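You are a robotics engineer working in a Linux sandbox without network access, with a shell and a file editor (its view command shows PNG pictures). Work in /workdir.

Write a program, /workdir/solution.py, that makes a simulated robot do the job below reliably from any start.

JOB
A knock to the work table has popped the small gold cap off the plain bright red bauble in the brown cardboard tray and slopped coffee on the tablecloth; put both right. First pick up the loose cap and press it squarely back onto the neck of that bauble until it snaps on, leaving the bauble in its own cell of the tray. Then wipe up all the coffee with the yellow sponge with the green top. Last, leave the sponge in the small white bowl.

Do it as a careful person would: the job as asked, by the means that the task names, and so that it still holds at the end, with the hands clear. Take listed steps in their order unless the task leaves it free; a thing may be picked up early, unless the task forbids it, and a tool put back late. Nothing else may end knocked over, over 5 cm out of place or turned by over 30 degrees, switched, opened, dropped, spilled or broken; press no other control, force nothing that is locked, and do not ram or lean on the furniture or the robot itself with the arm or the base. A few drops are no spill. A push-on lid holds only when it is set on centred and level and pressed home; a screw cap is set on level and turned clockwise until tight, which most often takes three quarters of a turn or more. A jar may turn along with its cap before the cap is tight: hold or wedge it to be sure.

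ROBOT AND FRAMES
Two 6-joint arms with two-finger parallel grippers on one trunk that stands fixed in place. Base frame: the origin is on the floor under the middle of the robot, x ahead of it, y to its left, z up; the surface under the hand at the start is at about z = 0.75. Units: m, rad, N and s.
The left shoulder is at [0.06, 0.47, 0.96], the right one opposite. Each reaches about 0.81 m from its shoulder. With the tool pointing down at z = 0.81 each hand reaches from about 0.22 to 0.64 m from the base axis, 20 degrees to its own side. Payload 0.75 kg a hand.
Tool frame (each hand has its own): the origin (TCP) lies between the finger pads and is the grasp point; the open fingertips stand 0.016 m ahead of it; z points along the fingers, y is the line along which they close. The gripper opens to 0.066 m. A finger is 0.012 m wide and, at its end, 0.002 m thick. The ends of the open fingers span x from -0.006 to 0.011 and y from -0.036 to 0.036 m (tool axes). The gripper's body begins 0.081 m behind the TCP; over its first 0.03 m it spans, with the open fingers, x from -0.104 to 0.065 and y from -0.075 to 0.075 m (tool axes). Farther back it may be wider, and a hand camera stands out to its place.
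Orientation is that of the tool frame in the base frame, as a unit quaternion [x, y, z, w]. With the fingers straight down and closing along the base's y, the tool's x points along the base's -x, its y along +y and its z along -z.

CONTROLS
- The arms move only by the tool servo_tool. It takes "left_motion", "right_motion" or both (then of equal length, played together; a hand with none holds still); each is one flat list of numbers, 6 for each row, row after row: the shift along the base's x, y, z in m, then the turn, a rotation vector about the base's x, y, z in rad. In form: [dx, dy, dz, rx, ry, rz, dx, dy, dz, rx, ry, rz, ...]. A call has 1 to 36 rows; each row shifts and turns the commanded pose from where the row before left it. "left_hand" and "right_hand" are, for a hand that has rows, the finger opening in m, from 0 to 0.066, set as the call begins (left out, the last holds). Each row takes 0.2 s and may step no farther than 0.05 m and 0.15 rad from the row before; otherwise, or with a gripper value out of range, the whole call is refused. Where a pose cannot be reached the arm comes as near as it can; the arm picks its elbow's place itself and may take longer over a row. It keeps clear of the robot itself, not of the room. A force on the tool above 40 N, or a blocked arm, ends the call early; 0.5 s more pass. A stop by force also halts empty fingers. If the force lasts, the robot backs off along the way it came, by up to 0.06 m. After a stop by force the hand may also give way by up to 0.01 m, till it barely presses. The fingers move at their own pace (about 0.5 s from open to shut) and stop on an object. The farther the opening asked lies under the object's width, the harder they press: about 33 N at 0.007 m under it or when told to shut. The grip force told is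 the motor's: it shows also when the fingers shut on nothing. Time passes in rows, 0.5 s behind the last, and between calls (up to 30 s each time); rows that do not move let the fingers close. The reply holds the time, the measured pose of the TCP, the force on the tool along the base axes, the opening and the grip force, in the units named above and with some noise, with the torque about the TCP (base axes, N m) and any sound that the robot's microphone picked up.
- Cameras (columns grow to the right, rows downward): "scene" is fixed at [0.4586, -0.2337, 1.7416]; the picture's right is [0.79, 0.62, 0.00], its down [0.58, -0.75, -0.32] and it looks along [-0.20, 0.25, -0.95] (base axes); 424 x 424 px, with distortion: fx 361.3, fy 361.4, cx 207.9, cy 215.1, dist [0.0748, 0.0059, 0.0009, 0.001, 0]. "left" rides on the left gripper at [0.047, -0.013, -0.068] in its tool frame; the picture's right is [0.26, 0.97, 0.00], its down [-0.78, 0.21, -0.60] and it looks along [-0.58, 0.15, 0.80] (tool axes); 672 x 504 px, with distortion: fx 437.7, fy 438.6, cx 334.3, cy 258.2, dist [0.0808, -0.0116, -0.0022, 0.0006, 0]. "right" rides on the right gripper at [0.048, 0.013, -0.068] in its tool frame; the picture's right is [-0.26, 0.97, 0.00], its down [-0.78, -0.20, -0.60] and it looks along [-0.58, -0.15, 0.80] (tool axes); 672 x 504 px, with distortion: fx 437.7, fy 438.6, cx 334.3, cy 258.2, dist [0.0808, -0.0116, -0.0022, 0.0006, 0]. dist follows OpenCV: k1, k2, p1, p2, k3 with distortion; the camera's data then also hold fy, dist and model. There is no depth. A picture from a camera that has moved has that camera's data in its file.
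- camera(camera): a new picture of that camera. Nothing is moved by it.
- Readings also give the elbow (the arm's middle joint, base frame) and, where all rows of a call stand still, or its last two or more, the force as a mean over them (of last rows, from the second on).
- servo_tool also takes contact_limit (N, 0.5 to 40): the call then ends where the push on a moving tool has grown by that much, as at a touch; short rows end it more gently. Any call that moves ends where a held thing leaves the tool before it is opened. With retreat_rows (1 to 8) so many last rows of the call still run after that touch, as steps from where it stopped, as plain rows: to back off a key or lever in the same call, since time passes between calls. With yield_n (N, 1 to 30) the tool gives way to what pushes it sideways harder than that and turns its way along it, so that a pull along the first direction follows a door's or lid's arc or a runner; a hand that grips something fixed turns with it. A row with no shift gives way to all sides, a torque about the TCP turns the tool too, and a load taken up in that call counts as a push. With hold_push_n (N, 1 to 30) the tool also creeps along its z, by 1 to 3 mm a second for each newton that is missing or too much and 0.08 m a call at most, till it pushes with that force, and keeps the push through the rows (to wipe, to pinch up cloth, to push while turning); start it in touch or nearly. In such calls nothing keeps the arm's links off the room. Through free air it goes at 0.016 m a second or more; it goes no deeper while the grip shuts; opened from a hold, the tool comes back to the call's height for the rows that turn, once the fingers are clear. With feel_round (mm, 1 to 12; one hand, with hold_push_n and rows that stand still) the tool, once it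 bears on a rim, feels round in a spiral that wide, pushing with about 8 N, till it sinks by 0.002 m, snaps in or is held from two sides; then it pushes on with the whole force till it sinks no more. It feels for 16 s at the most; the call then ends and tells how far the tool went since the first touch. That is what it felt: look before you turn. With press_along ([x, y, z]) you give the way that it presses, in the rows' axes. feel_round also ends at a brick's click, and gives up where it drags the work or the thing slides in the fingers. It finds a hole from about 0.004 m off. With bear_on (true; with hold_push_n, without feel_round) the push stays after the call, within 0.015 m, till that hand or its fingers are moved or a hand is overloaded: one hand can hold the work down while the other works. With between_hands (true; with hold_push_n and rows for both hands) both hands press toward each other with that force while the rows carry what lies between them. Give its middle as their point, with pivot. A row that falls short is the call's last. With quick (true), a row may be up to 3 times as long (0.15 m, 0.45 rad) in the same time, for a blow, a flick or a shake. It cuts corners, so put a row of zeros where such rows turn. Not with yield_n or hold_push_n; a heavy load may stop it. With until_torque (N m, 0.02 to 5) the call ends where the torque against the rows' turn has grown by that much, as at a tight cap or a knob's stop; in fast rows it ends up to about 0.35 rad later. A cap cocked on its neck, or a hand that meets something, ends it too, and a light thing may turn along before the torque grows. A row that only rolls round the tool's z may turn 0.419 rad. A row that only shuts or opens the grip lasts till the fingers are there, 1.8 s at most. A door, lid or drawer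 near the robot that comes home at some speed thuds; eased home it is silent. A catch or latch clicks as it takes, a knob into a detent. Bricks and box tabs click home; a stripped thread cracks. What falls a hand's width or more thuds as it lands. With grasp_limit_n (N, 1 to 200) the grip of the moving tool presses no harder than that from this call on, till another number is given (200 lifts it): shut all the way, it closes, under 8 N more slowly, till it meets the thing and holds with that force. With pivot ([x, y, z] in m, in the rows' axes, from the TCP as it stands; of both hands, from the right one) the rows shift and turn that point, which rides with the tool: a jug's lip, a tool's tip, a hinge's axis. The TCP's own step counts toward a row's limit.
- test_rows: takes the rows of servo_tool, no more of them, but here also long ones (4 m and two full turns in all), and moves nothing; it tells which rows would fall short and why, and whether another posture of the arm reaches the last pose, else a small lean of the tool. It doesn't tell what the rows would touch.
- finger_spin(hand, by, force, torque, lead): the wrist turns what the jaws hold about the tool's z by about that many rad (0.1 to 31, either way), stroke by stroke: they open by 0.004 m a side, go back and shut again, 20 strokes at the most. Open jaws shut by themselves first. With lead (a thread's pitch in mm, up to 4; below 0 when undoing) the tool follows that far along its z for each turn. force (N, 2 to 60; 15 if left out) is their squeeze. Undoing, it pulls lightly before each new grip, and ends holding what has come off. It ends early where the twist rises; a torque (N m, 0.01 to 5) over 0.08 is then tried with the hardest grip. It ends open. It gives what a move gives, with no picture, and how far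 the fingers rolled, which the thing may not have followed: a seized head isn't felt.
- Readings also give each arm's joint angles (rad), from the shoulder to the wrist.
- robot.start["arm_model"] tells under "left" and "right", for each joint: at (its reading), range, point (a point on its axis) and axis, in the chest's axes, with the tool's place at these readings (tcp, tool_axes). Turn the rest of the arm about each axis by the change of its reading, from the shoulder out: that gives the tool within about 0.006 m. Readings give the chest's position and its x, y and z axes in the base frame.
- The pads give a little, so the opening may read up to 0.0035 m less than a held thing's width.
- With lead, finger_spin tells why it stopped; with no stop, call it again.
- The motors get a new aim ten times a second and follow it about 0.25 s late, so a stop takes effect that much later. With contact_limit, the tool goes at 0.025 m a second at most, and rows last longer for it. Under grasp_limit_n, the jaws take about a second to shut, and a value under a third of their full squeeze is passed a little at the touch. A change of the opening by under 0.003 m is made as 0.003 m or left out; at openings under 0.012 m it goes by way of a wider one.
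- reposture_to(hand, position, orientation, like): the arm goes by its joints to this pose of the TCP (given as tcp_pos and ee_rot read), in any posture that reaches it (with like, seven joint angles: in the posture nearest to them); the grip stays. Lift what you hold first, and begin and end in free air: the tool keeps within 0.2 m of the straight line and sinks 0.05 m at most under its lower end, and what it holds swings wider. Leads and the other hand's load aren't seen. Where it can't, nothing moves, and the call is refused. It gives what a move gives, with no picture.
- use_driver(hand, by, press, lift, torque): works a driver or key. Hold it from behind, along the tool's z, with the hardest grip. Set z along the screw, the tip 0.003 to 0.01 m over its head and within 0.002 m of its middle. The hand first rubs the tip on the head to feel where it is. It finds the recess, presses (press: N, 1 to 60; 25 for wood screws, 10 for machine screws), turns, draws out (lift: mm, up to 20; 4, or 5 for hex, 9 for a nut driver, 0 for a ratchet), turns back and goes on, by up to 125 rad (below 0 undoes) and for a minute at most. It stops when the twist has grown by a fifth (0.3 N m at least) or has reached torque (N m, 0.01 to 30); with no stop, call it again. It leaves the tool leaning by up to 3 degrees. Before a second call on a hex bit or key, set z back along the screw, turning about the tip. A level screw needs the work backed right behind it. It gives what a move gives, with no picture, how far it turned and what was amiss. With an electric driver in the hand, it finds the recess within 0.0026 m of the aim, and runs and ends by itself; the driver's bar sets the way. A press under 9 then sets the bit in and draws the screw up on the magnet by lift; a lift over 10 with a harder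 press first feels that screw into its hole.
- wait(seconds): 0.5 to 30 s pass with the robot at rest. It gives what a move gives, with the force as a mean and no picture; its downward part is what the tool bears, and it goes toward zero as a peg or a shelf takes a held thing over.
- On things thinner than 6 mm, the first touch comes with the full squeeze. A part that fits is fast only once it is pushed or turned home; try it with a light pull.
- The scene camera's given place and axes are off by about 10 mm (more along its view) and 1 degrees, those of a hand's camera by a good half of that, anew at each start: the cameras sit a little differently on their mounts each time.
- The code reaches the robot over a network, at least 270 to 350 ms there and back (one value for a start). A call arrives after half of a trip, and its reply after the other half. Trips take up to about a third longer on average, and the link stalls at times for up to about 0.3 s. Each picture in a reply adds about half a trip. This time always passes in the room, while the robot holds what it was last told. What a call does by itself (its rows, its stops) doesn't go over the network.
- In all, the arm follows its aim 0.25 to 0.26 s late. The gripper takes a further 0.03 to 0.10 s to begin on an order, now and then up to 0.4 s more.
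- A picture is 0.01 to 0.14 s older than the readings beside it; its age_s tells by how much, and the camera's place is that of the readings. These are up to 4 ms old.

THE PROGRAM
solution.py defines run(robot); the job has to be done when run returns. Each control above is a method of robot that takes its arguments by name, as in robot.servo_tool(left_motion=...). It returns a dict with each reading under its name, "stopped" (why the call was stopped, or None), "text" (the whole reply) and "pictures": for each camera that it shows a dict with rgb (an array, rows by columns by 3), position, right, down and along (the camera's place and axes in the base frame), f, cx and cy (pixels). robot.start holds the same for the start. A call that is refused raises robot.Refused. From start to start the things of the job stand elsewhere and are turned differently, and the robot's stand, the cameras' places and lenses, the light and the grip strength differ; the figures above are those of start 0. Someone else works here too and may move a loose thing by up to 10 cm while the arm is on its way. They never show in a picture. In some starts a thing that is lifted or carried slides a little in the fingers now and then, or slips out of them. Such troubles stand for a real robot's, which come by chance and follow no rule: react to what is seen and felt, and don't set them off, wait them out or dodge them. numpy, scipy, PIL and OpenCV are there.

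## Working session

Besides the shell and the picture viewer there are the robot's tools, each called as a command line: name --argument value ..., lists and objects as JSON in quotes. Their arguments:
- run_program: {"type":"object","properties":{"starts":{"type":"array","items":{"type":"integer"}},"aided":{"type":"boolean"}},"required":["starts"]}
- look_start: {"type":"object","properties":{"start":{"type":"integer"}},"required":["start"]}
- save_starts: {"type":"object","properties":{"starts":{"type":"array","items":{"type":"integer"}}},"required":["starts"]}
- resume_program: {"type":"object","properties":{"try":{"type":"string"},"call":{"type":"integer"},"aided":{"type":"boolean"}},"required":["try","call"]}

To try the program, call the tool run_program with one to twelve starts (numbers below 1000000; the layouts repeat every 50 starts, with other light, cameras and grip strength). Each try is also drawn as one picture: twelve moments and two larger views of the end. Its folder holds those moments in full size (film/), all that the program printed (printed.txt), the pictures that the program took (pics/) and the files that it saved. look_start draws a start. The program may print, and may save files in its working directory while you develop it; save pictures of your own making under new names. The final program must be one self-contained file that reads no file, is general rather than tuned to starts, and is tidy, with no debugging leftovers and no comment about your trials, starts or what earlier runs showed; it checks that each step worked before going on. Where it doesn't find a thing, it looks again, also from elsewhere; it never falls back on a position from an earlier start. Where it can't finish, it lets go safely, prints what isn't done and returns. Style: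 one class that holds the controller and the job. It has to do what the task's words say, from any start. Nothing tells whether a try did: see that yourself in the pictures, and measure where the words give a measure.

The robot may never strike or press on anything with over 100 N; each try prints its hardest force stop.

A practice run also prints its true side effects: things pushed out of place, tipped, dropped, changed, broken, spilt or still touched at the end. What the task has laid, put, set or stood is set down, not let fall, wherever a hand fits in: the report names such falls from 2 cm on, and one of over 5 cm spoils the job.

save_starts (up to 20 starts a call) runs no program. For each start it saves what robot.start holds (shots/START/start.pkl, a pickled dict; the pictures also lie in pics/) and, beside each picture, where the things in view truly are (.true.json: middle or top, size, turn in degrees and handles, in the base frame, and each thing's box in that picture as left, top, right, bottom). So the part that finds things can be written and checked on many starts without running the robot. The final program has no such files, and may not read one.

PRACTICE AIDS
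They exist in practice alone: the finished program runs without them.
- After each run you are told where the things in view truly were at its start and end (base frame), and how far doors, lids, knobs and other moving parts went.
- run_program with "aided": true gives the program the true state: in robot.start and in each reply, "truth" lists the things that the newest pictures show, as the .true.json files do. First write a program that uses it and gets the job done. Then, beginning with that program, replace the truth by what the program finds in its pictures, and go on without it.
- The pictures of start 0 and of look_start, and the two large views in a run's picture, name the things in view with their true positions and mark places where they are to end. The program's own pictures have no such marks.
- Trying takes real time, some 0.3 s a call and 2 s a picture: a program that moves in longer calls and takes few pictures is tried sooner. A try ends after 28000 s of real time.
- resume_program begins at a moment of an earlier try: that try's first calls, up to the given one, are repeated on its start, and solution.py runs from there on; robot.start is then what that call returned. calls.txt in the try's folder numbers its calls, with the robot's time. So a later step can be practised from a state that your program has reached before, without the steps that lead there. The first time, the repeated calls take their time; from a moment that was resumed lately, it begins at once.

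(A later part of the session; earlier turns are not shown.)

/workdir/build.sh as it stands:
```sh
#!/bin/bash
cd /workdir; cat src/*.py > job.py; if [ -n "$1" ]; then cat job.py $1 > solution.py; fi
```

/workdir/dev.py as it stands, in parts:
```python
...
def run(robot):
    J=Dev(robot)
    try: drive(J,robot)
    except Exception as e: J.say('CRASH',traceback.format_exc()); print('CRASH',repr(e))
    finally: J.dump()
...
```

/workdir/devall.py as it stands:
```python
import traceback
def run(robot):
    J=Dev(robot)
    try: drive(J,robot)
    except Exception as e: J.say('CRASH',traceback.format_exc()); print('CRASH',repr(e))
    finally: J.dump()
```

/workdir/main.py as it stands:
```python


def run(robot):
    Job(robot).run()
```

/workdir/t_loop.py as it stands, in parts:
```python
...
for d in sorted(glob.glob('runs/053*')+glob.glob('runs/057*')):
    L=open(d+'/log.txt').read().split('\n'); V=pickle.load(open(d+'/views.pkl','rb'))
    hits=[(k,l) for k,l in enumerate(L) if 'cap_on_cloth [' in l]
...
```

View /workdir/tmp/a.png

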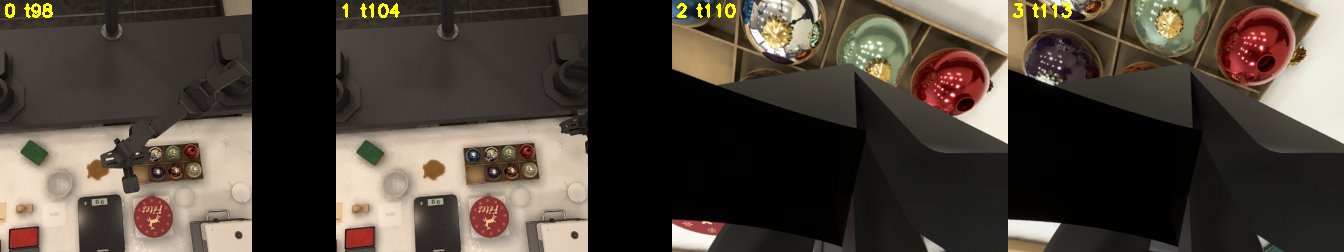

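```bash
cd /workdir && grep -E '!!.*(left the tool|thud)' runs/*/log.txt | sed 's/runs\///; s/\/log.txt//; s/; the commanded.*//; s/the held thing //' | cut -c1-110 | tail -40; echo; for d in runs/046* runs/049* runs/05[035]* runs/061*; do python - $d <<'E'
import sys,re
w=[float(m.group(1)) for l in open(sys.argv[1]+'/log.txt') if (m:=re.search(r'\. l .* w ([\d.]+) g (\d+)',l)) and int(m.group(2))>20 and 10<float(m.group(1))<17]
if w and (max(w)-min(w)>.5 or min(w)<14.1): print(sys.argv[1][5:],w[0],min(w),max(w),end=' | ')
E
done
```

```text
040_start20:t68 !! stopped in row 2 (right hand): left the tool
040_start23:t74 !! stopped in row 1 (right hand): left the tool
044_start20:t76 !! stopped in row 2 (right hand): left the tool
045_start20:t65 !! stopped in row 2 (right hand): left the tool
045_start20:t96 !! stopped in row 2 (right hand): left the tool
046_start227:t314 !! stopped in row 3 (right hand): left the tool
046_start227:t340 !! stopped in row 3 (right hand): left the tool
046_start229:t290 !! stopped in row 4 (right hand): left the tool
046_start231:t165 !! stopped in row 2 (right hand): left the tool
049_start233:t236 !! stopped in row 2 (right hand): left the tool
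049_start235:t208 !! stopped in row 2 (right hand): left the tool
049_start235:t285 !! stopped in row 3 (right hand): left the tool
049_start238:t238 !! stopped in row 3 (right hand): left the tool
049_start240:t204 !! stopped in row 2 (right hand): left the tool
049_start240:t284 !! stopped in row 2 (right hand): left the tool
049_start241:t220 !! stopped in row 3 (right hand): left the tool
049_start241:t229 !! stopped in row 9 (right hand): left the tool
050_start242:t197 !! stopped in row 2 (right hand): left the tool
050_start242:t270 !! stopped in row 2 (right hand): left the tool
050_start247:t182 !! stopped in row 2 (right hand): left the tool
050_start247:t259 !! stopped in row 3 (right hand): left the tool
050_start248:t482 !! stopped in row 3 (right hand): left the tool
050_start248:t574 !! stopped in row 3 (right hand): left the tool
050_start249:t174 !! stopped in row 2 (right hand): left the tool
053_start302:t168 !! stopped in row 2 (right hand): left the tool
053_start302:t243 !! stopped in row 2 (right hand): left the tool
053_start305:t180 !! stopped in row 3 (right hand): left the tool
053_start305:t216 !! stopped in row 1 (right hand): left the tool
053_start305:t285 !! stopped in row 2 (right hand): left the tool
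053_start306:t163 !! stopped in row 2 (right hand): left the tool
053_start306:t241 !! stopped in row 1 (right hand): left the tool
053_start307:t252 !! stopped in row 2 (right hand): left the tool
053_start308:t150 !! stopped in row 4 (right hand): left the tool
053_start308:t229 !! stopped in row 3 (right hand): left the tool
057_start302:t52 !! heard: thud
057_start302:t155 !! heard: thud
057_start302:t257 !! heard: thud
057_start302:t416 !! stopped in row 3 (right hand): left the tool
063_start315:t462 !! stopped in row 1 (right hand): left the tool
064_start320:t107 !! heard: thud stopped in row 6 (left hand): left the tool
```

```bash
cd /workdir
cat > devx.py <<'E'
def drive(J,robot): J.run()
E
cat devbase.py devall.py devx.py > dev.py; ./build.sh dev.py
```

```text
(no output)
```

run_program --starts '[322,323,324,325,326,327,328,329,330,331]'

```text
start 322: the program ran to its end; ended at 592 s after 279 calls; force stops 0; side effects: none; picture: runs/065_start322/film.png
truly, at the start (base frame, m): plain bauble middle [0.374, 0.278, 0.786], turned -90.0 degrees; sponge middle [0.269, -0.203, 0.766]; weighing bowl middle [0.445, -0.252, 0.774], turned -180.0 degrees; bauble cap middle [0.374, 0.134, 0.823], turned -90.0 degrees; bauble cap middle [0.374, 0.062, 0.823], turned -90.0 degrees; bauble cap middle [0.374, 0.206, 0.823], turned -90.0 degrees; bauble cap middle [0.446, 0.134, 0.823], turned -90.0 degrees; plain bauble middle [0.374, 0.134, 0.786], turned -90.0 degrees; plain bauble middle [0.374, 0.062, 0.786], turned -90.0 degrees; bauble cap middle [0.446, 0.206, 0.823], turned -90.0 degrees; plain bauble middle [0.374, 0.206, 0.786], turned -90.0 degrees; plain bauble middle [0.446, 0.134, 0.786], turned -90.0 degrees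; plain bauble middle [0.446, 0.206, 0.786], turned -90.0 degrees; bauble tray middle [0.41, 0.17, 0.764], turned -90.0 degrees; bauble cap middle [0.29, 0.02, 0.759], turned -90.0 degrees; bauble cap middle [0.446, 0.278, 0.823], turned -90.0 degrees
truly, at the end (base frame, m): plain bauble middle [0.372, 0.282, 0.786], turned -81.0 degrees; sponge middle [0.457, -0.247, 0.8]; weighing bowl middle [0.445, -0.252, 0.774], turned -180.0 degrees; bauble cap middle [0.369, 0.284, 0.823], turned -81.0 degrees; bauble cap middle [0.446, 0.278, 0.823], turned -90.0 degrees; bauble cap middle [0.374, 0.206, 0.823], turned -90.0 degrees; plain bauble middle [0.446, 0.278, 0.786], turned -90.0 degrees; plain bauble middle [0.374, 0.206, 0.786], turned -90.0 degrees; white print blank middle [0.545, 0.46, 0.751], turned -90.0 degrees; rubber stamp middle [0.54, -0.39, 0.789], turned -90.0 degrees; bauble cap middle [0.446, 0.206, 0.823], turned -90.0 degrees; gift card middle [0.545, -0.51, 0.75], turned -90.0 degrees; cash box key middle [0.52, -0.723, 0.79], turned to 0.0 degrees (shut 0.0, open 90.0); plain bauble middle [0.446, 0.206, 0.786], turned -90.0 degrees; bauble cap middle [0.374, 0.134, 0.823], turned -90.0 degrees
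truly, parts that move: kitchen scale tare button slides from 0 (shut) to 2 (open) mm: -0 at the start, -0 to -0 on the way, -0 at the end; turntable switch slides from 0 (shut) to 14 (open) mm: 0 at the start, 0 to 0 on the way, 0 at the end; turntable plate turns from 0 (shut) to 360 (open) degrees: 0 at the start, 0 to 0 on the way, 0 at the end; cash box lid turns from 0 (shut) to 105 (open) degrees: -0 at the start, -0 to -0 on the way, -0 at the end; cash box key turns from 0 (shut) to 90 (open) degrees: 0 at the start, 0 to 0 on the way, 0 at the end
Done: cap on, coffee wiped up, sponge in the bowl.

start 323: the program ran to its end; ended at 302 s after 139 calls; force stops 0; side effects: none; picture: runs/065_start323/film.png
truly, at the start (base frame, m): plain bauble middle [0.424, 0.278, 0.786], turned -90.0 degrees; sponge middle [0.366, -0.323, 0.766]; weighing bowl middle [0.51, -0.263, 0.774], turned -21.0 degrees; bauble cap middle [0.424, 0.062, 0.823], turned -90.0 degrees; bauble cap middle [0.34, 0.02, 0.759], turned -90.0 degrees; bauble cap middle [0.424, 0.134, 0.823], turned -90.0 degrees; plain bauble middle [0.424, 0.062, 0.786], turned -90.0 degrees; bauble cap middle [0.424, 0.206, 0.823], turned -90.0 degrees; plain bauble middle [0.424, 0.134, 0.786], turned -90.0 degrees; plain bauble middle [0.424, 0.206, 0.786], turned -90.0 degrees; bauble cap middle [0.496, 0.134, 0.823], turned -90.0 degrees; kitchen scale tare button middle [0.589, -0.155, 0.769], slid to -0.0 (shut 0.0, open 0.002); bauble cap middle [0.496, 0.206, 0.823], turned -90.0 degrees; plain bauble middle [0.496, 0.134, 0.786], turned -90.0 degrees; bauble tray middle [0.46, 0.17, 0.764], turned -90.0 degrees; bauble cap middle [0.496, 0.278, 0.823], turned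 -90.0 degrees
truly, at the end (base frame, m): plain bauble middle [0.423, 0.278, 0.786], turned -90.0 degrees; sponge middle [0.524, -0.258, 0.8]; weighing bowl middle [0.51, -0.263, 0.774], turned -21.0 degrees; bauble cap middle [0.423, 0.278, 0.823], turned -90.0 degrees; bauble cap middle [0.496, 0.278, 0.823], turned -90.0 degrees; bauble cap middle [0.424, 0.206, 0.823], turned -90.0 degrees; plain bauble middle [0.496, 0.278, 0.786], turned -90.0 degrees; plain bauble middle [0.424, 0.206, 0.786], turned -90.0 degrees; bauble cap middle [0.496, 0.206, 0.823], turned -90.0 degrees; rubber stamp middle [0.59, -0.39, 0.789], turned -90.0 degrees
truly, parts that move: kitchen scale tare button slides from 0 (shut) to 2 (open) mm: -0 at the start, -0 to -0 on the way, -0 at the end; turntable switch slides from 0 (shut) to 14 (open) mm: 0 at the start, 0 to 0 on the way, 0 at the end; turntable plate turns from 0 (shut) to 360 (open) degrees: 0 at the start, 0 to 0 on the way, 0 at the end; cash box lid turns from 0 (shut) to 105 (open) degrees: -0 at the start, -0 to -0 on the way, -0 at the end
Done: cap on, coffee wiped up, sponge in the bowl.

start 324: the program ran to its end; ended at 448 s after 214 calls; force stops 0; side effects: none; picture: runs/065_start324/film.png
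truly, at the start (base frame, m): plain bauble middle [0.374, 0.278, 0.786], turned -90.0 degrees; sponge middle [0.273, -0.188, 0.766]; weighing bowl middle [0.44, -0.345, 0.774], turned -94.0 degrees; bauble cap middle [0.374, 0.134, 0.823], turned -90.0 degrees; bauble cap middle [0.374, 0.062, 0.823], turned -90.0 degrees; bauble cap middle [0.374, 0.206, 0.823], turned -90.0 degrees; bauble cap middle [0.446, 0.134, 0.823], turned -90.0 degrees; plain bauble middle [0.374, 0.134, 0.786], turned -90.0 degrees; plain bauble middle [0.374, 0.062, 0.786], turned -90.0 degrees; bauble cap middle [0.446, 0.206, 0.823], turned -90.0 degrees; plain bauble middle [0.374, 0.206, 0.786], turned -90.0 degrees; plain bauble middle [0.446, 0.134, 0.786], turned -90.0 degrees; plain bauble middle [0.446, 0.206, 0.786], turned -90.0 degrees; bauble tray middle [0.41, 0.17, 0.764], turned -90.0 degrees; bauble cap middle [0.446, 0.278, 0.823], turned -90.0 degrees; bauble cap middle [0.29, 0.02, 0.759], turned -90.0 degrees
truly, at the end (base frame, m): plain bauble middle [0.375, 0.278, 0.786], turned -90.0 degrees; sponge middle [0.454, -0.34, 0.8]; weighing bowl middle [0.44, -0.345, 0.774], turned -94.0 degrees; bauble cap middle [0.376, 0.278, 0.823], turned -89.0 degrees; bauble cap middle [0.446, 0.278, 0.823], turned -90.0 degrees; bauble cap middle [0.374, 0.206, 0.823], turned -90.0 degrees; plain bauble middle [0.446, 0.278, 0.786], turned -90.0 degrees; rubber stamp middle [0.54, -0.39, 0.789], turned -90.0 degrees; gift card middle [0.545, -0.51, 0.75], turned -90.0 degrees; white print blank middle [0.545, 0.46, 0.751], turned -90.0 degrees; plain bauble middle [0.374, 0.206, 0.786], turned -90.0 degrees; bauble cap middle [0.446, 0.206, 0.823], turned -90.0 degrees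; cash box key middle [0.52, -0.723, 0.79], turned to 0.0 degrees (shut 0.0, open 90.0); plain bauble middle [0.446, 0.206, 0.786], turned -90.0 degrees; engraver switch middle [0.634, 0.287, 0.95], slid to 0.0 (shut 0.0, open 0.014)
truly, parts that move: kitchen scale tare button slides from 0 (shut) to 2 (open) mm: -0 at the start, -0 to -0 on the way, -0 at the end; turntable switch slides from 0 (shut) to 14 (open) mm: 0 at the start, 0 to 0 on the way, 0 at the end; engraver switch slides from 0 (shut) to 14 (open) mm: 0 at the start, 0 to 0 on the way, 0 at the end; turntable plate turns from 0 (shut) to 360 (open) degrees: 0 at the start, 0 to 0 on the way, 0 at the end; cash box lid turns from 0 (shut) to 105 (open) degrees: -0 at the start, -0 to -0 on the way, -0 at the end; cash box key turns from 0 (shut) to 90 (open) degrees: 0 at the start, 0 to 0 on the way, 0 at the end
Done: cap on, coffee wiped up, sponge in the bowl.

start 325: the program ran to its end; ended at 316 s after 149 calls; force stops 0; side effects: none; picture: runs/065_start325/film.png
truly, at the start (base frame, m): plain bauble middle [0.424, 0.328, 0.786], turned -90.0 degrees; sponge middle [0.334, -0.227, 0.766]; weighing bowl middle [0.472, -0.325, 0.774], turned -66.0 degrees; bauble cap middle [0.424, 0.112, 0.823], turned -90.0 degrees; bauble cap middle [0.424, 0.184, 0.823], turned -90.0 degrees; bauble cap middle [0.424, 0.256, 0.823], turned -90.0 degrees; plain bauble middle [0.424, 0.112, 0.786], turned -90.0 degrees; plain bauble middle [0.424, 0.184, 0.786], turned -90.0 degrees; bauble cap middle [0.496, 0.184, 0.823], turned -90.0 degrees; plain bauble middle [0.424, 0.256, 0.786], turned -90.0 degrees; bauble cap middle [0.34, 0.07, 0.759], turned -90.0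 degrees; bauble cap middle [0.496, 0.256, 0.823], turned -90.0 degrees; plain bauble middle [0.496, 0.184, 0.786], turned -90.0 degrees; bauble tray middle [0.46, 0.22, 0.764], turned -90.0 degrees; plain bauble middle [0.496, 0.256, 0.786], turned -90.0 degrees; bauble cap middle [0.496, 0.328, 0.823], turned -90.0 degrees
truly, at the end (base frame, m): plain bauble middle [0.422, 0.328, 0.786], turned -90.0 degrees; sponge middle [0.485, -0.322, 0.8]; weighing bowl middle [0.472, -0.325, 0.774], turned -65.0 degrees; bauble cap middle [0.42, 0.328, 0.823], turned -91.0 degrees; bauble cap middle [0.496, 0.328, 0.823], turned -90.0 degrees; bauble cap middle [0.424, 0.256, 0.823], turned -90.0 degrees; plain bauble middle [0.496, 0.328, 0.786], turned -90.0 degrees; plain bauble middle [0.424, 0.256, 0.786], turned -90.0 degrees; bauble cap middle [0.496, 0.256, 0.823], turned -90.0 degrees; bauble cap middle [0.424, 0.184, 0.823], turned -90.0 degrees; plain bauble middle [0.496, 0.256, 0.786], turned -90.0 degrees; cash box key middle [0.57, -0.673, 0.79], turned to 0.0 degrees (shut 0.0, open 90.0); heat press switch middle [0.584, 0.627, 0.771], slid to 0.0 (shut 0.0, open 0.014); plain bauble middle [0.424, 0.184, 0.786], turned -90.0 degrees
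truly, parts that move: kitchen scale tare button slides from 0 (shut) to 2 (open) mm: -0 at the start, -0 to -0 on the way, -0 at the end; turntable switch slides from 0 (shut) to 14 (open) mm: 0 at the start, 0 to 0 on the way, 0 at the end; heat press switch slides from 0 (shut) to 14 (open) mm: 0 at the start, 0 to 0 on the way, 0 at the end; cash box lid turns from 0 (shut) to 105 (open) degrees: -0 at the start, -0 to -0 on the way, -0 at the end; turntable plate turns from 0 (shut) to 360 (open) degrees: 0 at the start, 0 to 0 on the way, 0 at the end; cash box key turns from 0 (shut) to 90 (open) degrees: 0 at the start, 0 to 0 on the way, 0 at the end
Done: cap on, coffee wiped up, sponge in the bowl.

start 326: the program ran to its end; ended at 368 s after 170 calls; force stops 0; side effects: none; picture: runs/065_start326/film.png
truly, at the start (base frame, m): plain bauble middle [0.374, 0.278, 0.786], turned -90.0 degrees; sponge middle [0.339, -0.309, 0.766]; weighing bowl middle [0.441, -0.372, 0.774], turned -89.0 degrees; bauble cap middle [0.374, 0.134, 0.823], turned -90.0 degrees; bauble cap middle [0.374, 0.062, 0.823], turned -90.0 degrees; bauble cap middle [0.374, 0.206, 0.823], turned -90.0 degrees; plain bauble middle [0.374, 0.134, 0.786], turned -90.0 degrees; bauble cap middle [0.446, 0.134, 0.823], turned -90.0 degrees; plain bauble middle [0.374, 0.062, 0.786], turned -90.0 degrees; plain bauble middle [0.374, 0.206, 0.786], turned -90.0 degrees; bauble cap middle [0.446, 0.206, 0.823], turned -90.0 degrees; bauble cap middle [0.29, 0.02, 0.759], turned -90.0 degrees; plain bauble middle [0.446, 0.134, 0.786], turned -90.0 degrees; bauble cap middle [0.446, 0.278, 0.823], turned -90.0 degrees; bauble tray middle [0.41, 0.17,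 0.764], turned -90.0 degrees; plain bauble middle [0.446, 0.206, 0.786], turned -90.0 degrees
truly, at the end (base frame, m): plain bauble middle [0.373, 0.279, 0.786], turned -90.0 degrees; sponge middle [0.454, -0.369, 0.8]; weighing bowl middle [0.441, -0.372, 0.774], turned -89.0 degrees; bauble cap middle [0.373, 0.28, 0.823], turned -74.0 degrees; bauble cap middle [0.446, 0.278, 0.823], turned -90.0 degrees; bauble cap middle [0.374, 0.206, 0.823], turned -90.0 degrees; plain bauble middle [0.446, 0.278, 0.786], turned -90.0 degrees; rubber stamp middle [0.54, -0.39, 0.789], turned -90.0 degrees; white print blank middle [0.545, 0.46, 0.751], turned -90.0 degrees; plain bauble middle [0.374, 0.206, 0.786], turned -90.0 degrees; gift card middle [0.545, -0.51, 0.75], turned -90.0 degrees; bauble cap middle [0.446, 0.206, 0.823], turned -90.0 degrees; cash box key middle [0.52, -0.723, 0.79], turned to 0.0 degrees (shut 0.0, open 90.0); plain bauble middle [0.446, 0.206, 0.786], turned -90.0 degrees; engraver switch middle [0.634, 0.287, 0.95], slid to 0.0 (shut 0.0, open 0.014)
truly, parts that move: kitchen scale tare button slides from 0 (shut) to 2 (open) mm: -0 at the start, -0 to -0 on the way, -0 at the end; turntable switch slides from 0 (shut) to 14 (open) mm: 0 at the start, 0 to 0 on the way, 0 at the end; engraver switch slides from 0 (shut) to 14 (open) mm: 0 at the start, 0 to 0 on the way, 0 at the end; turntable plate turns from 0 (shut) to 360 (open) degrees: 0 at the start, 0 to 0 on the way, 0 at the end; cash box lid turns from 0 (shut) to 105 (open) degrees: -0 at the start, -0 to -0 on the way, -0 at the end; cash box key turns from 0 (shut) to 90 (open) degrees: 0 at the start, 0 to 0 on the way, 0 at the end
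Done: cap on, coffee wiped up, sponge in the bowl.

start 327: the program ran to its end; ended at 372 s after 175 calls; force stops 0; side effects: none; picture: runs/065_start327/film.png
truly, at the start (base frame, m): plain bauble middle [0.374, 0.228, 0.786], turned -90.0 degrees; sponge middle [0.357, -0.318, 0.766]; weighing bowl middle [0.46, -0.3, 0.774], turned -90.0 degrees; bauble cap middle [0.374, 0.084, 0.823], turned -90.0 degrees; bauble cap middle [0.374, 0.012, 0.823], turned -90.0 degrees; bauble cap middle [0.374, 0.156, 0.823], turned -90.0 degrees; bauble cap middle [0.446, 0.084, 0.823], turned -90.0 degrees; plain bauble middle [0.374, 0.084, 0.786], turned -90.0 degrees; bauble cap middle [0.446, 0.156, 0.823], turned -90.0 degrees; plain bauble middle [0.374, 0.012, 0.786], turned -90.0 degrees; plain bauble middle [0.374, 0.156, 0.786], turned -90.0 degrees; plain bauble middle [0.446, 0.084, 0.786], turned -90.0 degrees; plain bauble middle [0.446, 0.156, 0.786], turned -90.0 degrees; bauble cap middle [0.446, 0.228, 0.823], turned -90.0 degrees; bauble tray middle [0.41, 0.12, 0.764], turned -90.0 degrees; bauble cap middle [0.29, -0.03, 0.759], turned -90.0 degrees
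truly, at the end (base frame, m): plain bauble middle [0.374, 0.228, 0.786], turned -90.0 degrees; sponge middle [0.473, -0.298, 0.801]; weighing bowl middle [0.46, -0.3, 0.774], turned -90.0 degrees; bauble cap middle [0.374, 0.228, 0.823], turned -89.0 degrees; heat press switch middle [0.534, 0.527, 0.771], slid to 0.0 (shut 0.0, open 0.014); rubber stamp middle [0.54, -0.44, 0.789], turned -90.0 degrees; bauble cap middle [0.446, 0.228, 0.823], turned -90.0 degrees; gift card middle [0.545, -0.56, 0.75], turned -90.0 degrees; white print blank middle [0.545, 0.41, 0.751], turned -90.0 degrees; plain bauble middle [0.446, 0.228, 0.786], turned -90.0 degrees; bauble cap middle [0.374, 0.156, 0.823], turned -90.0 degrees
truly, parts that move: kitchen scale tare button slides from 0 (shut) to 2 (open) mm: -0 at the start, -0 to -0 on the way, -0 at the end; turntable switch slides from 0 (shut) to 14 (open) mm: 0 at the start, 0 to 0 on the way, 0 at the end; heat press switch slides from 0 (shut) to 14 (open) mm: 0 at the start, 0 to 0 on the way, 0 at the end; turntable plate turns from 0 (shut) to 360 (open) degrees: 0 at the start, 0 to 0 on the way, 0 at the end; cash box lid turns from 0 (shut) to 105 (open) degrees: -0 at the start, -0 to -0 on the way, -0 at the end
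Done: cap on, coffee wiped up, sponge in the bowl.

start 328: the program ran to its end; ended at 349 s after 160 calls; force stops 0; side effects: none; picture: runs/065_start328/film.png
truly, at the start (base frame, m): plain bauble middle [0.374, 0.328, 0.786], turned -90.0 degrees; sponge middle [0.272, -0.285, 0.766]; weighing bowl middle [0.406, -0.265, 0.774], turned 9.0 degrees; bauble cap middle [0.374, 0.184, 0.823], turned -90.0 degrees; bauble cap middle [0.374, 0.112, 0.823], turned -90.0 degrees; bauble cap middle [0.446, 0.184, 0.823], turned -90.0 degrees; bauble cap middle [0.374, 0.256, 0.823], turned -90.0 degrees; plain bauble middle [0.374, 0.184, 0.786], turned -90.0 degrees; bauble cap middle [0.446, 0.256, 0.823], turned -90.0 degrees; plain bauble middle [0.374, 0.112, 0.786], turned -90.0 degrees; plain bauble middle [0.446, 0.184, 0.786], turned -90.0 degrees; plain bauble middle [0.374, 0.256, 0.786], turned -90.0 degrees; plain bauble middle [0.446, 0.256, 0.786], turned -90.0 degrees; bauble tray middle [0.41, 0.22, 0.764], turned -90.0 degrees; bauble cap middle [0.446, 0.328, 0.823], turned -90.0 degrees; turntable switch middle [0.529, 0.157, 0.767], slid to 0.0 (shut 0.0, open 0.014)
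truly, at the end (base frame, m): plain bauble middle [0.373, 0.327, 0.786], turned -90.0 degrees; sponge middle [0.439, -0.334, 0.8]; weighing bowl middle [0.426, -0.34, 0.774], turned 7.0 degrees; bauble cap middle [0.371, 0.327, 0.823], turned -89.0 degrees; bauble cap middle [0.446, 0.328, 0.823], turned -90.0 degrees; bauble cap middle [0.374, 0.256, 0.823], turned -90.0 degrees; plain bauble middle [0.446, 0.328, 0.786], turned -90.0 degrees; plain bauble middle [0.374, 0.256, 0.786], turned -90.0 degrees; bauble cap middle [0.446, 0.256, 0.823], turned -90.0 degrees; plain bauble middle [0.446, 0.256, 0.786], turned -90.0 degrees; bauble cap middle [0.374, 0.184, 0.823], turned -90.0 degrees; cash box key middle [0.52, -0.673, 0.79], turned to 0.0 degrees (shut 0.0, open 90.0); white print blank middle [0.545, 0.51, 0.751], turned -90.0 degrees; gift card middle [0.545, -0.46, 0.75], turned -90.0 degrees; engraver switch middle [0.634, 0.337, 0.95], slid to 0.0 (shut 0.0, open 0.014); rubber stamp middle [0.54, -0.34, 0.789], turned -90.0 degrees
truly, parts that move: turntable switch slides from 0 (shut) to 14 (open) mm: 0 at the start, 0 to 0 on the way, 0 at the end; kitchen scale tare button slides from 0 (shut) to 2 (open) mm: -0 at the start, -0 to -0 on the way, -0 at the end; cash box key turns from 0 (shut) to 90 (open) degrees: 0 at the start, 0 to 0 on the way, 0 at the end; engraver switch slides from 0 (shut) to 14 (open) mm: 0 at the start, 0 to 0 on the way, 0 at the end; turntable plate turns from 0 (shut) to 360 (open) degrees: 0 at the start, 0 to 0 on the way, 0 at the end; cash box lid turns from 0 (shut) to 105 (open) degrees: -0 at the start, -0 to -0 on the way, -0 at the end
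Done: cap on, coffee wiped up, sponge in the bowl.

start 329: the program ran to its end; ended at 380 s after 179 calls; force stops 0; side effects: none; picture: runs/065_start329/film.png
truly, at the start (base frame, m): plain bauble middle [0.424, 0.328, 0.786], turned -90.0 degrees; sponge middle [0.335, -0.302, 0.766]; weighing bowl middle [0.487, -0.306, 0.774], turned -144.0 degrees; bauble cap middle [0.424, 0.112, 0.823], turned -90.0 degrees; bauble cap middle [0.424, 0.184, 0.823], turned -90.0 degrees; bauble cap middle [0.424, 0.256, 0.823], turned -90.0 degrees; plain bauble middle [0.424, 0.112, 0.786], turned -90.0 degrees; plain bauble middle [0.424, 0.184, 0.786], turned -90.0 degrees; bauble cap middle [0.496, 0.184, 0.823], turned -90.0 degrees; bauble cap middle [0.34, 0.07, 0.759], turned -90.0 degrees; plain bauble middle [0.424, 0.256, 0.786], turned -90.0 degrees; bauble cap middle [0.496, 0.256, 0.823], turned -90.0 degrees; plain bauble middle [0.496, 0.184, 0.786], turned -90.0 degrees; bauble tray middle [0.46, 0.22, 0.764], turned -90.0 degrees; plain bauble middle [0.496, 0.256, 0.786], turned -90.0 degrees; bauble cap middle [0.496, 0.328, 0.823], turned -90.0 degrees
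truly, at the end (base frame, m): plain bauble middle [0.424, 0.328, 0.786], turned -90.0 degrees; sponge middle [0.5, -0.301, 0.8]; weighing bowl middle [0.487, -0.306, 0.774], turned -144.0 degrees; bauble cap middle [0.424, 0.328, 0.823], turned -62.0 degrees; bauble cap middle [0.496, 0.328, 0.823], turned -90.0 degrees; bauble cap middle [0.424, 0.256, 0.823], turned -90.0 degrees; plain bauble middle [0.496, 0.328, 0.786], turned -90.0 degrees; plain bauble middle [0.424, 0.256, 0.786], turned -90.0 degrees; bauble cap middle [0.496, 0.256, 0.823], turned -90.0 degrees; bauble cap middle [0.424, 0.184, 0.823], turned -90.0 degrees; plain bauble middle [0.496, 0.256, 0.786], turned -90.0 degrees; cash box key middle [0.57, -0.673, 0.79], turned to 0.0 degrees (shut 0.0, open 90.0); plain bauble middle [0.424, 0.184, 0.786], turned -90.0 degrees
truly, parts that move: turntable switch slides from 0 (shut) to 14 (open) mm: 0 at the start, 0 to 0 on the way, 0 at the end; kitchen scale tare button slides from 0 (shut) to 2 (open) mm: -0 at the start, -0 to -0 on the way, -0 at the end; turntable plate turns from 0 (shut) to 360 (open) degrees: 0 at the start, 0 to 0 on the way, 0 at the end; cash box lid turns from 0 (shut) to 105 (open) degrees: -0 at the start, -0 to -0 on the way, -0 at the end; cash box key turns from 0 (shut) to 90 (open) degrees: 0 at the start, 0 to 0 on the way, 0 at the end
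Done: cap on, coffee wiped up, sponge in the bowl.

start 330: the program ran to its end; ended at 266 s after 121 calls; force stops 0; side effects: none; picture: runs/065_start330/film.png
truly, at the start (base frame, m): plain bauble middle [0.374, 0.278, 0.786], turned -90.0 degrees; sponge middle [0.263, -0.237, 0.766]; weighing bowl middle [0.459, -0.277, 0.774], turned -24.0 degrees; bauble cap middle [0.374, 0.134, 0.823], turned -90.0 degrees; bauble cap middle [0.374, 0.206, 0.823], turned -90.0 degrees; bauble cap middle [0.374, 0.062, 0.823], turned -90.0 degrees; bauble cap middle [0.446, 0.134, 0.823], turned -90.0 degrees; plain bauble middle [0.374, 0.134, 0.786], turned -90.0 degrees; bauble cap middle [0.446, 0.206, 0.823], turned -90.0 degrees; plain bauble middle [0.374, 0.206, 0.786], turned -90.0 degrees; plain bauble middle [0.374, 0.062, 0.786], turned -90.0 degrees; plain bauble middle [0.446, 0.134, 0.786], turned -90.0 degrees; plain bauble middle [0.446, 0.206, 0.786], turned -90.0 degrees; bauble tray middle [0.41, 0.17, 0.764], turned -90.0 degrees; bauble cap middle [0.446, 0.278, 0.823], turned -90.0 degrees; bauble cap middle [0.29, 0.02, 0.759], turned -90.0 degrees
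truly, at the end (base frame, m): plain bauble middle [0.374, 0.278, 0.786], turned -90.0 degrees; sponge middle [0.471, -0.271, 0.8]; weighing bowl middle [0.459, -0.277, 0.774], turned -24.0 degrees; bauble cap middle [0.373, 0.279, 0.823], turned -90.0 degrees; bauble cap middle [0.446, 0.278, 0.823], turned -90.0 degrees; bauble cap middle [0.374, 0.206, 0.823], turned -90.0 degrees; plain bauble middle [0.446, 0.278, 0.786], turned -90.0 degrees; rubber stamp middle [0.54, -0.39, 0.789], turned -90.0 degrees; plain bauble middle [0.374, 0.206, 0.786], turned -90.0 degrees; white print blank middle [0.545, 0.46, 0.751], turned -90.0 degrees; gift card middle [0.545, -0.51, 0.75], turned -90.0 degrees; bauble cap middle [0.446, 0.206, 0.823], turned -90.0 degrees; cash box key middle [0.52, -0.723, 0.79], turned to 0.0 degrees (shut 0.0, open 90.0); plain bauble middle [0.446, 0.206, 0.786], turned -90.0 degrees; engraver switch middle [0.634, 0.287, 0.95], slid to 0.0 (shut 0.0, open 0.014)
truly, parts that move: kitchen scale tare button slides from 0 (shut) to 2 (open) mm: -0 at the start, -0 to -0 on the way, -0 at the end; turntable switch slides from 0 (shut) to 14 (open) mm: 0 at the start, 0 to 0 on the way, 0 at the end; engraver switch slides from 0 (shut) to 14 (open) mm: 0 at the start, 0 to 0 on the way, 0 at the end; turntable plate turns from 0 (shut) to 360 (open) degrees: 0 at the start, 0 to 0 on the way, 0 at the end; cash box lid turns from 0 (shut) to 105 (open) degrees: -0 at the start, -0 to -0 on the way, -0 at the end; cash box key turns from 0 (shut) to 90 (open) degrees: 0 at the start, 0 to 0 on the way, 0 at the end
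Done: cap on, coffee wiped up, sponge in the bowl.

start 331: the program ran to its end; ended at 390 s after 191 calls; force stops 0; side effects: none; picture: runs/065_start331/film.png
truly, at the start (base frame, m): plain bauble middle [0.374, 0.278, 0.786], turned -90.0 degrees; sponge middle [0.297, -0.286, 0.766]; weighing bowl middle [0.456, -0.283, 0.774], turned -7.0 degrees; bauble cap middle [0.374, 0.206, 0.823], turned -90.0 degrees; bauble cap middle [0.374, 0.134, 0.823], turned -90.0 degrees; bauble cap middle [0.446, 0.206, 0.823], turned -90.0 degrees; bauble cap middle [0.446, 0.134, 0.823], turned -90.0 degrees; bauble cap middle [0.446, 0.278, 0.823], turned -90.0 degrees; plain bauble middle [0.374, 0.206, 0.786], turned -90.0 degrees; bauble cap middle [0.374, 0.062, 0.823], turned -90.0 degrees; plain bauble middle [0.374, 0.134, 0.786], turned -90.0 degrees; plain bauble middle [0.446, 0.206, 0.786], turned -90.0 degrees; plain bauble middle [0.446, 0.134, 0.786], turned -90.0 degrees; plain bauble middle [0.446, 0.278, 0.786], turned -90.0 degrees; bauble tray middle [0.41, 0.17, 0.764], turned -90.0 degrees; plain bauble middle [0.374, 0.062, 0.786], turned -90.0 degrees
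truly, at the end (base frame, m): plain bauble middle [0.373, 0.279, 0.786], turned -90.0 degrees; sponge middle [0.469, -0.28, 0.8]; weighing bowl middle [0.456, -0.283, 0.774], turned -8.0 degrees; bauble cap middle [0.371, 0.28, 0.823], turned -107.0 degrees; bauble cap middle [0.446, 0.278, 0.823], turned -90.0 degrees; bauble cap middle [0.374, 0.206, 0.823], turned -90.0 degrees; plain bauble middle [0.446, 0.278, 0.786], turned -90.0 degrees; rubber stamp middle [0.54, -0.39, 0.789], turned -90.0 degrees; plain bauble middle [0.374, 0.206, 0.786], turned -90.0 degrees; white print blank middle [0.545, 0.46, 0.751], turned -90.0 degrees; bauble cap middle [0.446, 0.206, 0.823], turned -90.0 degrees; gift card middle [0.545, -0.51, 0.75], turned -90.0 degrees; plain bauble middle [0.446, 0.206, 0.786], turned -90.0 degrees; bauble cap middle [0.374, 0.134, 0.823], turned -90.0 degrees
truly, parts that move: kitchen scale tare button slides from 0 (shut) to 2 (open) mm: -0 at the start, -0 to -0 on the way, -0 at the end; turntable switch slides from 0 (shut) to 14 (open) mm: 0 at the start, 0 to 0 on the way, 0 at the end; turntable plate turns from 0 (shut) to 360 (open) degrees: 0 at the start, 0 to 0 on the way, 0 at the end; cash box lid turns from 0 (shut) to 105 (open) degrees: -0 at the start, -0 to -0 on the way, -0 at the end
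Done: cap on, coffee wiped up, sponge in the bowl.
```

```bash
cd /workdir && ./build.sh main.py && cp solution.py final_v2.py && cp -r src src_v2 && cat > seq.py <<'E'
import glob,re,sys
for d in sorted(glob.glob('runs/'+sys.argv[1]+'*')):
    o=[]
    for l in open(d+'/log.txt'):
        m=re.search(r'TOUCH (\w+) off \[([^\]]*)\]',l)
        if m: o.append(('*' if m.group(1)=='True' else '')+'%.1f'%float(m.group(2).split()[2]))
        elif m:=re.search(r' dents \[([^\]]*)\]',l):
            v=[float(x) for x in m.group(1).split()]; o.append('d' if max(v)<.7 else 'D%.1f'%max(v))
        elif m:=re.search(r'> (set_down|set_upright|press_from_above|wipe|nudge|put_sponge|take_cap|carry_to_bowl|right_cap)',l): o.append(m.group(1))
        elif 'heard' in l and '!!' in l: o.append('('+l.split('heard:')[1].split()[0]+')')
    print(d[5:].replace('_start',':'),' '.join(o))
E
python seq.py 065; grep -E 'spot_bowl|> locate|find_rim' runs/065_start328/log.txt | sed 's/way=.*score/score/; s/  */ /g' | cut -c1-110
```

```text
065:322 take_cap -2.2 0.2 -0.3 set_down set_upright take_cap 0.6 1.0 0.6 0.6 0.8 set_down set_upright take_cap *-2.7 (snap) d d wipe carry_to_bowl put_sponge
065:323 take_cap 0.2 *-2.9 (snap) D7.2 d d wipe carry_to_bowl put_sponge
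065:324 take_cap 0.6 0.3 0.6 0.6 0.5 0.2 *-2.5 (snap) D1.0 D1.3 d d wipe carry_to_bowl put_sponge
065:325 take_cap *-3.6 press_from_above (snap) D2.9 d d wipe carry_to_bowl put_sponge
065:326 take_cap 0.0 0.1 -0.3 -0.4 -0.4 *-2.6 (snap) d d wipe carry_to_bowl put_sponge
065:327 take_cap -0.3 *-3.8 (snap) D2.6 D7.6 D8.0 d d wipe carry_to_bowl put_sponge
065:328 take_cap 0.0 *-3.0 press_from_above (snap) d d wipe carry_to_bowl put_sponge
065:329 take_cap -0.5 -0.6 -0.9 -0.7 -0.8 *-3.7 (snap) D3.5 D2.8 d d wipe carry_to_bowl put_sponge
065:330 take_cap *-2.9 (snap) D1.3 d d wipe carry_to_bowl put_sponge
065:331 take_cap 0.6 0.7 0.7 0.2 0.6 0.1 *-2.3 (snap) D3.0 d d wipe carry_to_bowl put_sponge
t10 spot_bowl ({centre=[ 394. -273.3 799. ] score=0.8229})
t13 > locate (left spot_cap cap None)
t13 spot_bowl ({centre=[ 394.2 -273.3 799. ] score=0.8217})
t42 > locate (left spot_bauble red bauble [363. 318. 784.])
t148 > locate (right spot_coffee coffee)
t154 spot_bowl ({centre=[ 394.1 -273.4 799. ] score=0.8159})
t167 spot_bowl ({centre=[ 394.3 -273.6 799. ] score=0.8191})
t167 spot_bowl ({centre=[ 394.3 -273.6 799. ] score=0.8191})
t169 > locate (right spot_bowl bowl None)
t169 spot_bowl ({centre=[ 394.1 -273.4 799. ] score=0.8268})
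t169 spot_bowl ({centre=[ 394.1 -273.4 799. ] score=0.8268})
t175 spot_bowl ({centre=[ 400.1 -265.2 799. ] score=1})
t181 find_rim {centre=[ 413.1 -248.2 805. ] score=0.8939}
t188 find_rim {centre=[ 416.1 -236.2 809. ] score=0.8907}
t188 > locate (right spot_bowl bowl [ 400.1 -265.2 799. ])
t192 spot_bowl ({centre=[ 411.7 -333.6 799. ] score=0.9858})
t195 spot_bowl ({centre=[ 416.2 -340.2 799. ] score=0.9465})
t204 find_rim {centre=[ 425.2 -337.2 801. ] score=2.432}
t213 find_rim {centre=[ 426.2 -337.2 801. ] score=2.22}
t219 spot_bowl ({centre=[ 413. -348.5 799. ] score=0.8081})
t219 spot_bowl ({centre=[ 413. -348.5 799. ] score=0.8081})
t219 spot_bowl ({centre=[ 413. -348.4 799. ] score=0.8088})
t219 spot_bowl ({centre=[ 413. -348.4 799. ] score=0.8088})
t222 > locate (right spot_sponge sponge None)
t222 spot_bowl ({centre=[ 413. -348.5 799. ] score=0.7993})
t307 spot_bowl ({centre=[ 413.7 -347.4 799. ] score=0.9192})
t307 spot_bowl ({centre=[ 413.7 -347.5 799. ] score=0.9206})
t349 spot_bowl ()
t349 spot_bowl ()
```

```bash
cd /workdir && cat > t_touch.py <<'E'
import glob,re,numpy as np
np.set_printoptions(precision=2,suppress=True,linewidth=160)
num=lambda s:np.array([float(x) for x in s.split()])
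T=[]
for d in sorted(glob.glob('runs/04[6-9]*')+glob.glob('runs/05[035]*')+glob.glob('runs/06[15]*')):
    try: L=open(d+'/log.txt').read().split('\n')
    except: continue
    n=0; moves=[]; neck=None; vert=None
    for l in L:
        if m:=re.search(r'\. l \[([^\]]*)\] F \[([^\]]*)\]',l): moves.append((num(m.group(1)),num(m.group(2))))
        elif m:=re.search(r'find_neck \{axis=\[([^\]]*)\]',l): neck=num(m.group(1))/1e3
        elif m:=re.search(r'find_vertical \{up=\[([^\]]*)\] doubt=([\d.e-]+)',l): vert=(num(m.group(1))/1e3,float(m.group(2)))
        elif 'find_held' in l: k=len(moves)
        elif m:=re.search(r'TOUCH (\w+) off \[([^\]]*)\] aim \[([^\]]*)\] held \[([^\]]*)\]',l):
            off,aim,held=(num(m.group(i)) for i in (2,3,4)); seq=moves[k-1:]
            end=seq[-1][0]; pre=next(p for p,f in seq[::-1] if p[2]-end[2]+off[2]>1.4+max(0,off[2]-0.5))
            pre=pre-end+off
            out=end[:2]-[60,470]; r=np.linalg.norm(out); u=out/r; w=np.array([-u[1],u[0]]); s=(960-end[2])/r
            a=aim[:2]-35*neck[:2]
            T.append(dict(run=d[5:8],st=d[-3:],n=n,ok=m.group(1)=='True',a=a,neck=neck[:2],held=held,z=off[2],nud=len(seq)-2,
               pre=pre[:2]-s*pre[2]*u,end=off[:2]-s*off[2]*u,u=u,w=w,vert=vert,r=r,h=pre[2],look=seq[0][0]-end+off)); n+=1
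if __name__=='__main__':
    ok=np.array([t['ok'] for t in T]); print(len(T),ok.mean())
    def tab(name,f,bins,sel=None):
        v=np.array([f(t) for t in T]); i=np.digitize(v,bins); S=np.array([sel(t) if sel else True for t in T])
        print(name,' '.join(f"{'<'+str(bins[0]) if b==0 else bins[b-1]}:{ok[S&(i==b)].sum()}/{(S&(i==b)).sum()}" for b in range(len(bins)+1)))
    up=lambda t:np.linalg.norm(t['neck'])<.07
    tab('lean',lambda t:np.linalg.norm(t['neck']),[.01,.02,.03,.05,.07])
    tab('leanx',lambda t:t['neck'][0],[-.03,-.015,0,.015,.03],up); tab('leany',lambda t:t['neck'][1],[-.03,-.015,0,.015,.03],up)
    tab('pre x',lambda t:(t['pre']+t['a'])[0],[-1.6,-1.2,-.9,-.6,-.3,0],up); tab('pre y',lambda t:(t['pre']+t['a'])[1],[-.6,-.3,-.1,.1,.3,.6],up)
    tab('ball x',lambda t:(t['pre']+t['a']+35*t['neck'])[0],[-2,-1.5,-1,-.5,0,.5],up); tab('ball y',lambda t:(t['pre']+t['a']+35*t['neck'])[1],[-1,-.5,0,.5,1],up)
    tab('held x',lambda t:t['held'][0],[-1,-.5,0,.5,1],up); tab('held z',lambda t:t['held'][2],[0,.5,1,1.5],up)
    tab('h',lambda t:t['h'],[3,4,5,6],up); tab('nudges',lambda t:t['nud'],[2,4,6,8],up); tab('n',lambda t:t['n'],[1,2,3,5,8],up)
    tab('r',lambda t:t['r'],[340,360,380,400,420],up); tab('vert doubt',lambda t:t['vert'][1],[.005,.007,.009,.015],up)
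    for k in (0,1,2): tab('look%d'%k,lambda t:t['look'][k]-(5 if k==2 else 0),[-2,-1,0,1,2,3],up)
    for o in (True,False):
        e=np.array([[ (t['end']-t['pre'])@t['u'],(t['end']-t['pre'])@t['w']] for t in T if t['ok']==o and up(t)]); print(o,'drift radial,tang',e.mean(0),e.std(0))
    print('miss z by start',[(k,round(np.median([t['z'] for t in T if t['run']+t['st']==k and not t['ok']]),1),sum(t['run']+t['st']==k for t in T)) for k in sorted({t['run']+t['st'] for t in T if not t['ok']})])
E
python t_touch.py | sed 's/np.float64//g'
```

```text
188 0.2925531914893617
lean <0.01:21/49 0.01:20/51 0.02:6/27 0.03:5/19 0.05:1/10 0.07:2/32
leanx <-0.03:0/0 -0.03:3/7 -0.015:18/38 0:23/60 0.015:7/32 0.03:2/19
leany <-0.03:1/1 -0.03:3/8 -0.015:22/69 0:25/63 0.015:1/9 0.03:1/6
pre x <-1.6:2/14 -1.6:6/17 -1.2:22/40 -0.9:16/50 -0.6:5/18 -0.3:2/4 0:0/13
pre y <-0.6:0/9 -0.6:0/9 -0.3:8/31 -0.1:15/41 0.1:20/39 0.3:9/20 0.6:1/7
ball x <-2:1/3 -2:4/9 -1.5:14/29 -1:20/52 -0.5:8/26 0:3/16 0.5:3/21
ball y <-1:1/2 -1:2/18 -0.5:15/44 0:27/67 0.5:7/20 1:1/5
held x <-1:10/30 -1:13/38 -0.5:22/50 0:7/27 0.5:0/8 1:1/3
held z <0:1/2 0:5/22 0.5:14/40 1:16/60 1.5:17/32
h <3:0/2 3:6/11 4:20/39 5:14/57 6:13/47
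nudges <2:10/30 2:19/50 4:12/28 6:3/9 8:9/39
n <1:23/55 1:15/32 2:4/16 3:4/23 5:5/17 8:2/13
r <340:4/8 340:8/14 360:25/85 380:12/40 400:3/8 420:1/1
vert doubt <0.005:0/0 0.005:41/126 0.007:12/30 0.009:0/0 0.015:0/0
look0 <-2:2/2 -2:1/5 -1:6/21 0:15/36 1:13/45 2:15/40 3:1/7
look1 <-2:7/16 -2:13/42 -1:15/56 0:15/34 1:2/7 2:1/1 3:0/0
look2 <-2:1/3 -2:7/15 -1:25/61 0:12/53 1:4/18 2:4/5 3:0/1
True drift radial,tang [ 0.41 -0.01] [0.57 0.33]
False drift radial,tang [0.43 0.08] [0.55 0.44]
miss z by start [('046217', (-0.4), 5), ('046225', (-0.2), 3), ('046230', (-1.0), 2), ('049234', (-0.7), 2), ('049238', (0.5), 2), ('049239', (0.2), 2), ('049240', (0.2), 2), ('049241', (-0.1), 5), ('050218', (0.6), 2), ('050222', (0.3), 8), ('050242', (0.2), 3), ('050243', (0.3), 2), ('050248', (0.5), 15), ('050249', (0.2), 2), ('050272', (0.7), 2), ('053300', (0.4), 2), ('053301', (-0.8), 4), ('053304', (0.2), 2), ('053309', (0.2), 30), ('055309', (0.6), 3), ('061311', (1.8), 16), ('061313', (1.4), 2), ('061315', (-0.6), 5), ('061316', (0.4), 3), ('065322', (0.6), 9), ('065323', (0.2), 2), ('065324', (0.6), 7), ('065326', (-0.3), 6), ('065327', (-0.3), 2), ('065328', (0.0), 2), ('065329', (-0.7), 6), ('065331', (0.6), 7)]
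```

```bash
cd /workdir && cat > t_touch2.py <<'E'
from t_touch import *
from scipy.optimize import minimize
T=[t for t in T if np.linalg.norm(t['neck'])<.07 and t['z']<2]
ok=np.array([t['ok'] for t in T]); G=lambda k:np.array([t[k] for t in T])
P=G('pre')+G('a'); N=35*G('neck'); H=G('held'); U=G('u'); h=G('h')-4.5; LK=G('look')
names='x0 y0 lsig A neck held hslant hpen lookx looky heldz'.split()
def prob(p):
    e=P-p[:2]+p[4]*N+np.c_[p[5]*H[:,0]+p[8]*LK[:,0]+p[10]*(H[:,2]-1),p[9]*LK[:,1]]+p[6]*h[:,None]*U
    return .01+.98/(1+np.exp(-p[3]+p[7]*h))*np.exp(-.5*(e**2).sum(1)/np.exp(2*p[2]))
def fit(free,w=1):
    def full(x): p=np.zeros(11); p[[0,1,2,3]+free]=x; return p
    f=lambda x:-np.sum(w*np.log(np.where(ok,prob(full(x)),1-prob(full(x)))))+.05*x[3]**2
    r=minimize(f,[-1,.2,-.5,.5]+[0]*len(free)); return r.fun,r.x,np.sqrt(np.diag(r.hess_inv))
print(len(T),ok.mean())
for free in ([],[4],[5],[6],[7],[8],[9],[10],[4,5],[4,6],[4,7],[4,5,6,7]):
    f,x,s=fit(free); print([names[i] for i in free],'%.1f'%f,x,'+-',s)
E
python t_touch2.py
```

```text
150 0.35333333333333333
[] 80.2 [-1.05  0.26 -0.78  0.77] +- [0.09 0.1  0.15 0.43]
['neck'] 77.3 [-1.09  0.24 -0.84  1.09 -0.23] +- [0.08 0.09 0.13 0.52 0.09]
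['held'] 80.1 [-1.07  0.27 -0.78  0.78  0.05] +- [0.12 0.1  0.15 0.44 0.15]
['hslant'] 80.2 [-1.05  0.26 -0.79  0.77 -0.  ] +- [0.09 0.1  0.15 0.42 0.06]
['hpen'] 80.0 [-1.05  0.27 -0.78  0.92  0.16] +- [0.09 0.1  0.15 0.54 0.32]
['lookx'] 78.9 [-0.94  0.24 -0.85  0.84  0.08] +- [0.1  0.09 0.14 0.43 0.05]
['looky'] 80.1 [-1.05  0.27 -0.78  0.77 -0.02] +- [0.09 0.11 0.15 0.43 0.07]
['heldz'] 79.4 [-1.07  0.25 -0.8   0.8  -0.13] +- [0.08 0.1  0.14 0.43 0.1 ]
['neck', 'held'] 77.2 [-1.12  0.25 -0.84  1.12 -0.22  0.05] +- [0.1  0.08 0.13 0.54 0.09 0.12]
['neck', 'hslant'] 77.2 [-1.11  0.24 -0.86  1.14 -0.23 -0.03] +- [0.08 0.08 0.14 0.54 0.09 0.06]
['neck', 'hpen'] 77.1 [-1.1   0.25 -0.84  1.4  -0.23  0.27] +- [0.08 0.08 0.13 0.77 0.08 0.39]
['neck', 'held', 'hslant', 'hpen'] 76.5 [-1.14  0.25 -0.87  1.75 -0.25 -0.   -0.06  0.51] +- [0.11 0.08 0.13 0.87 0.09 0.12 0.06 0.42]
```

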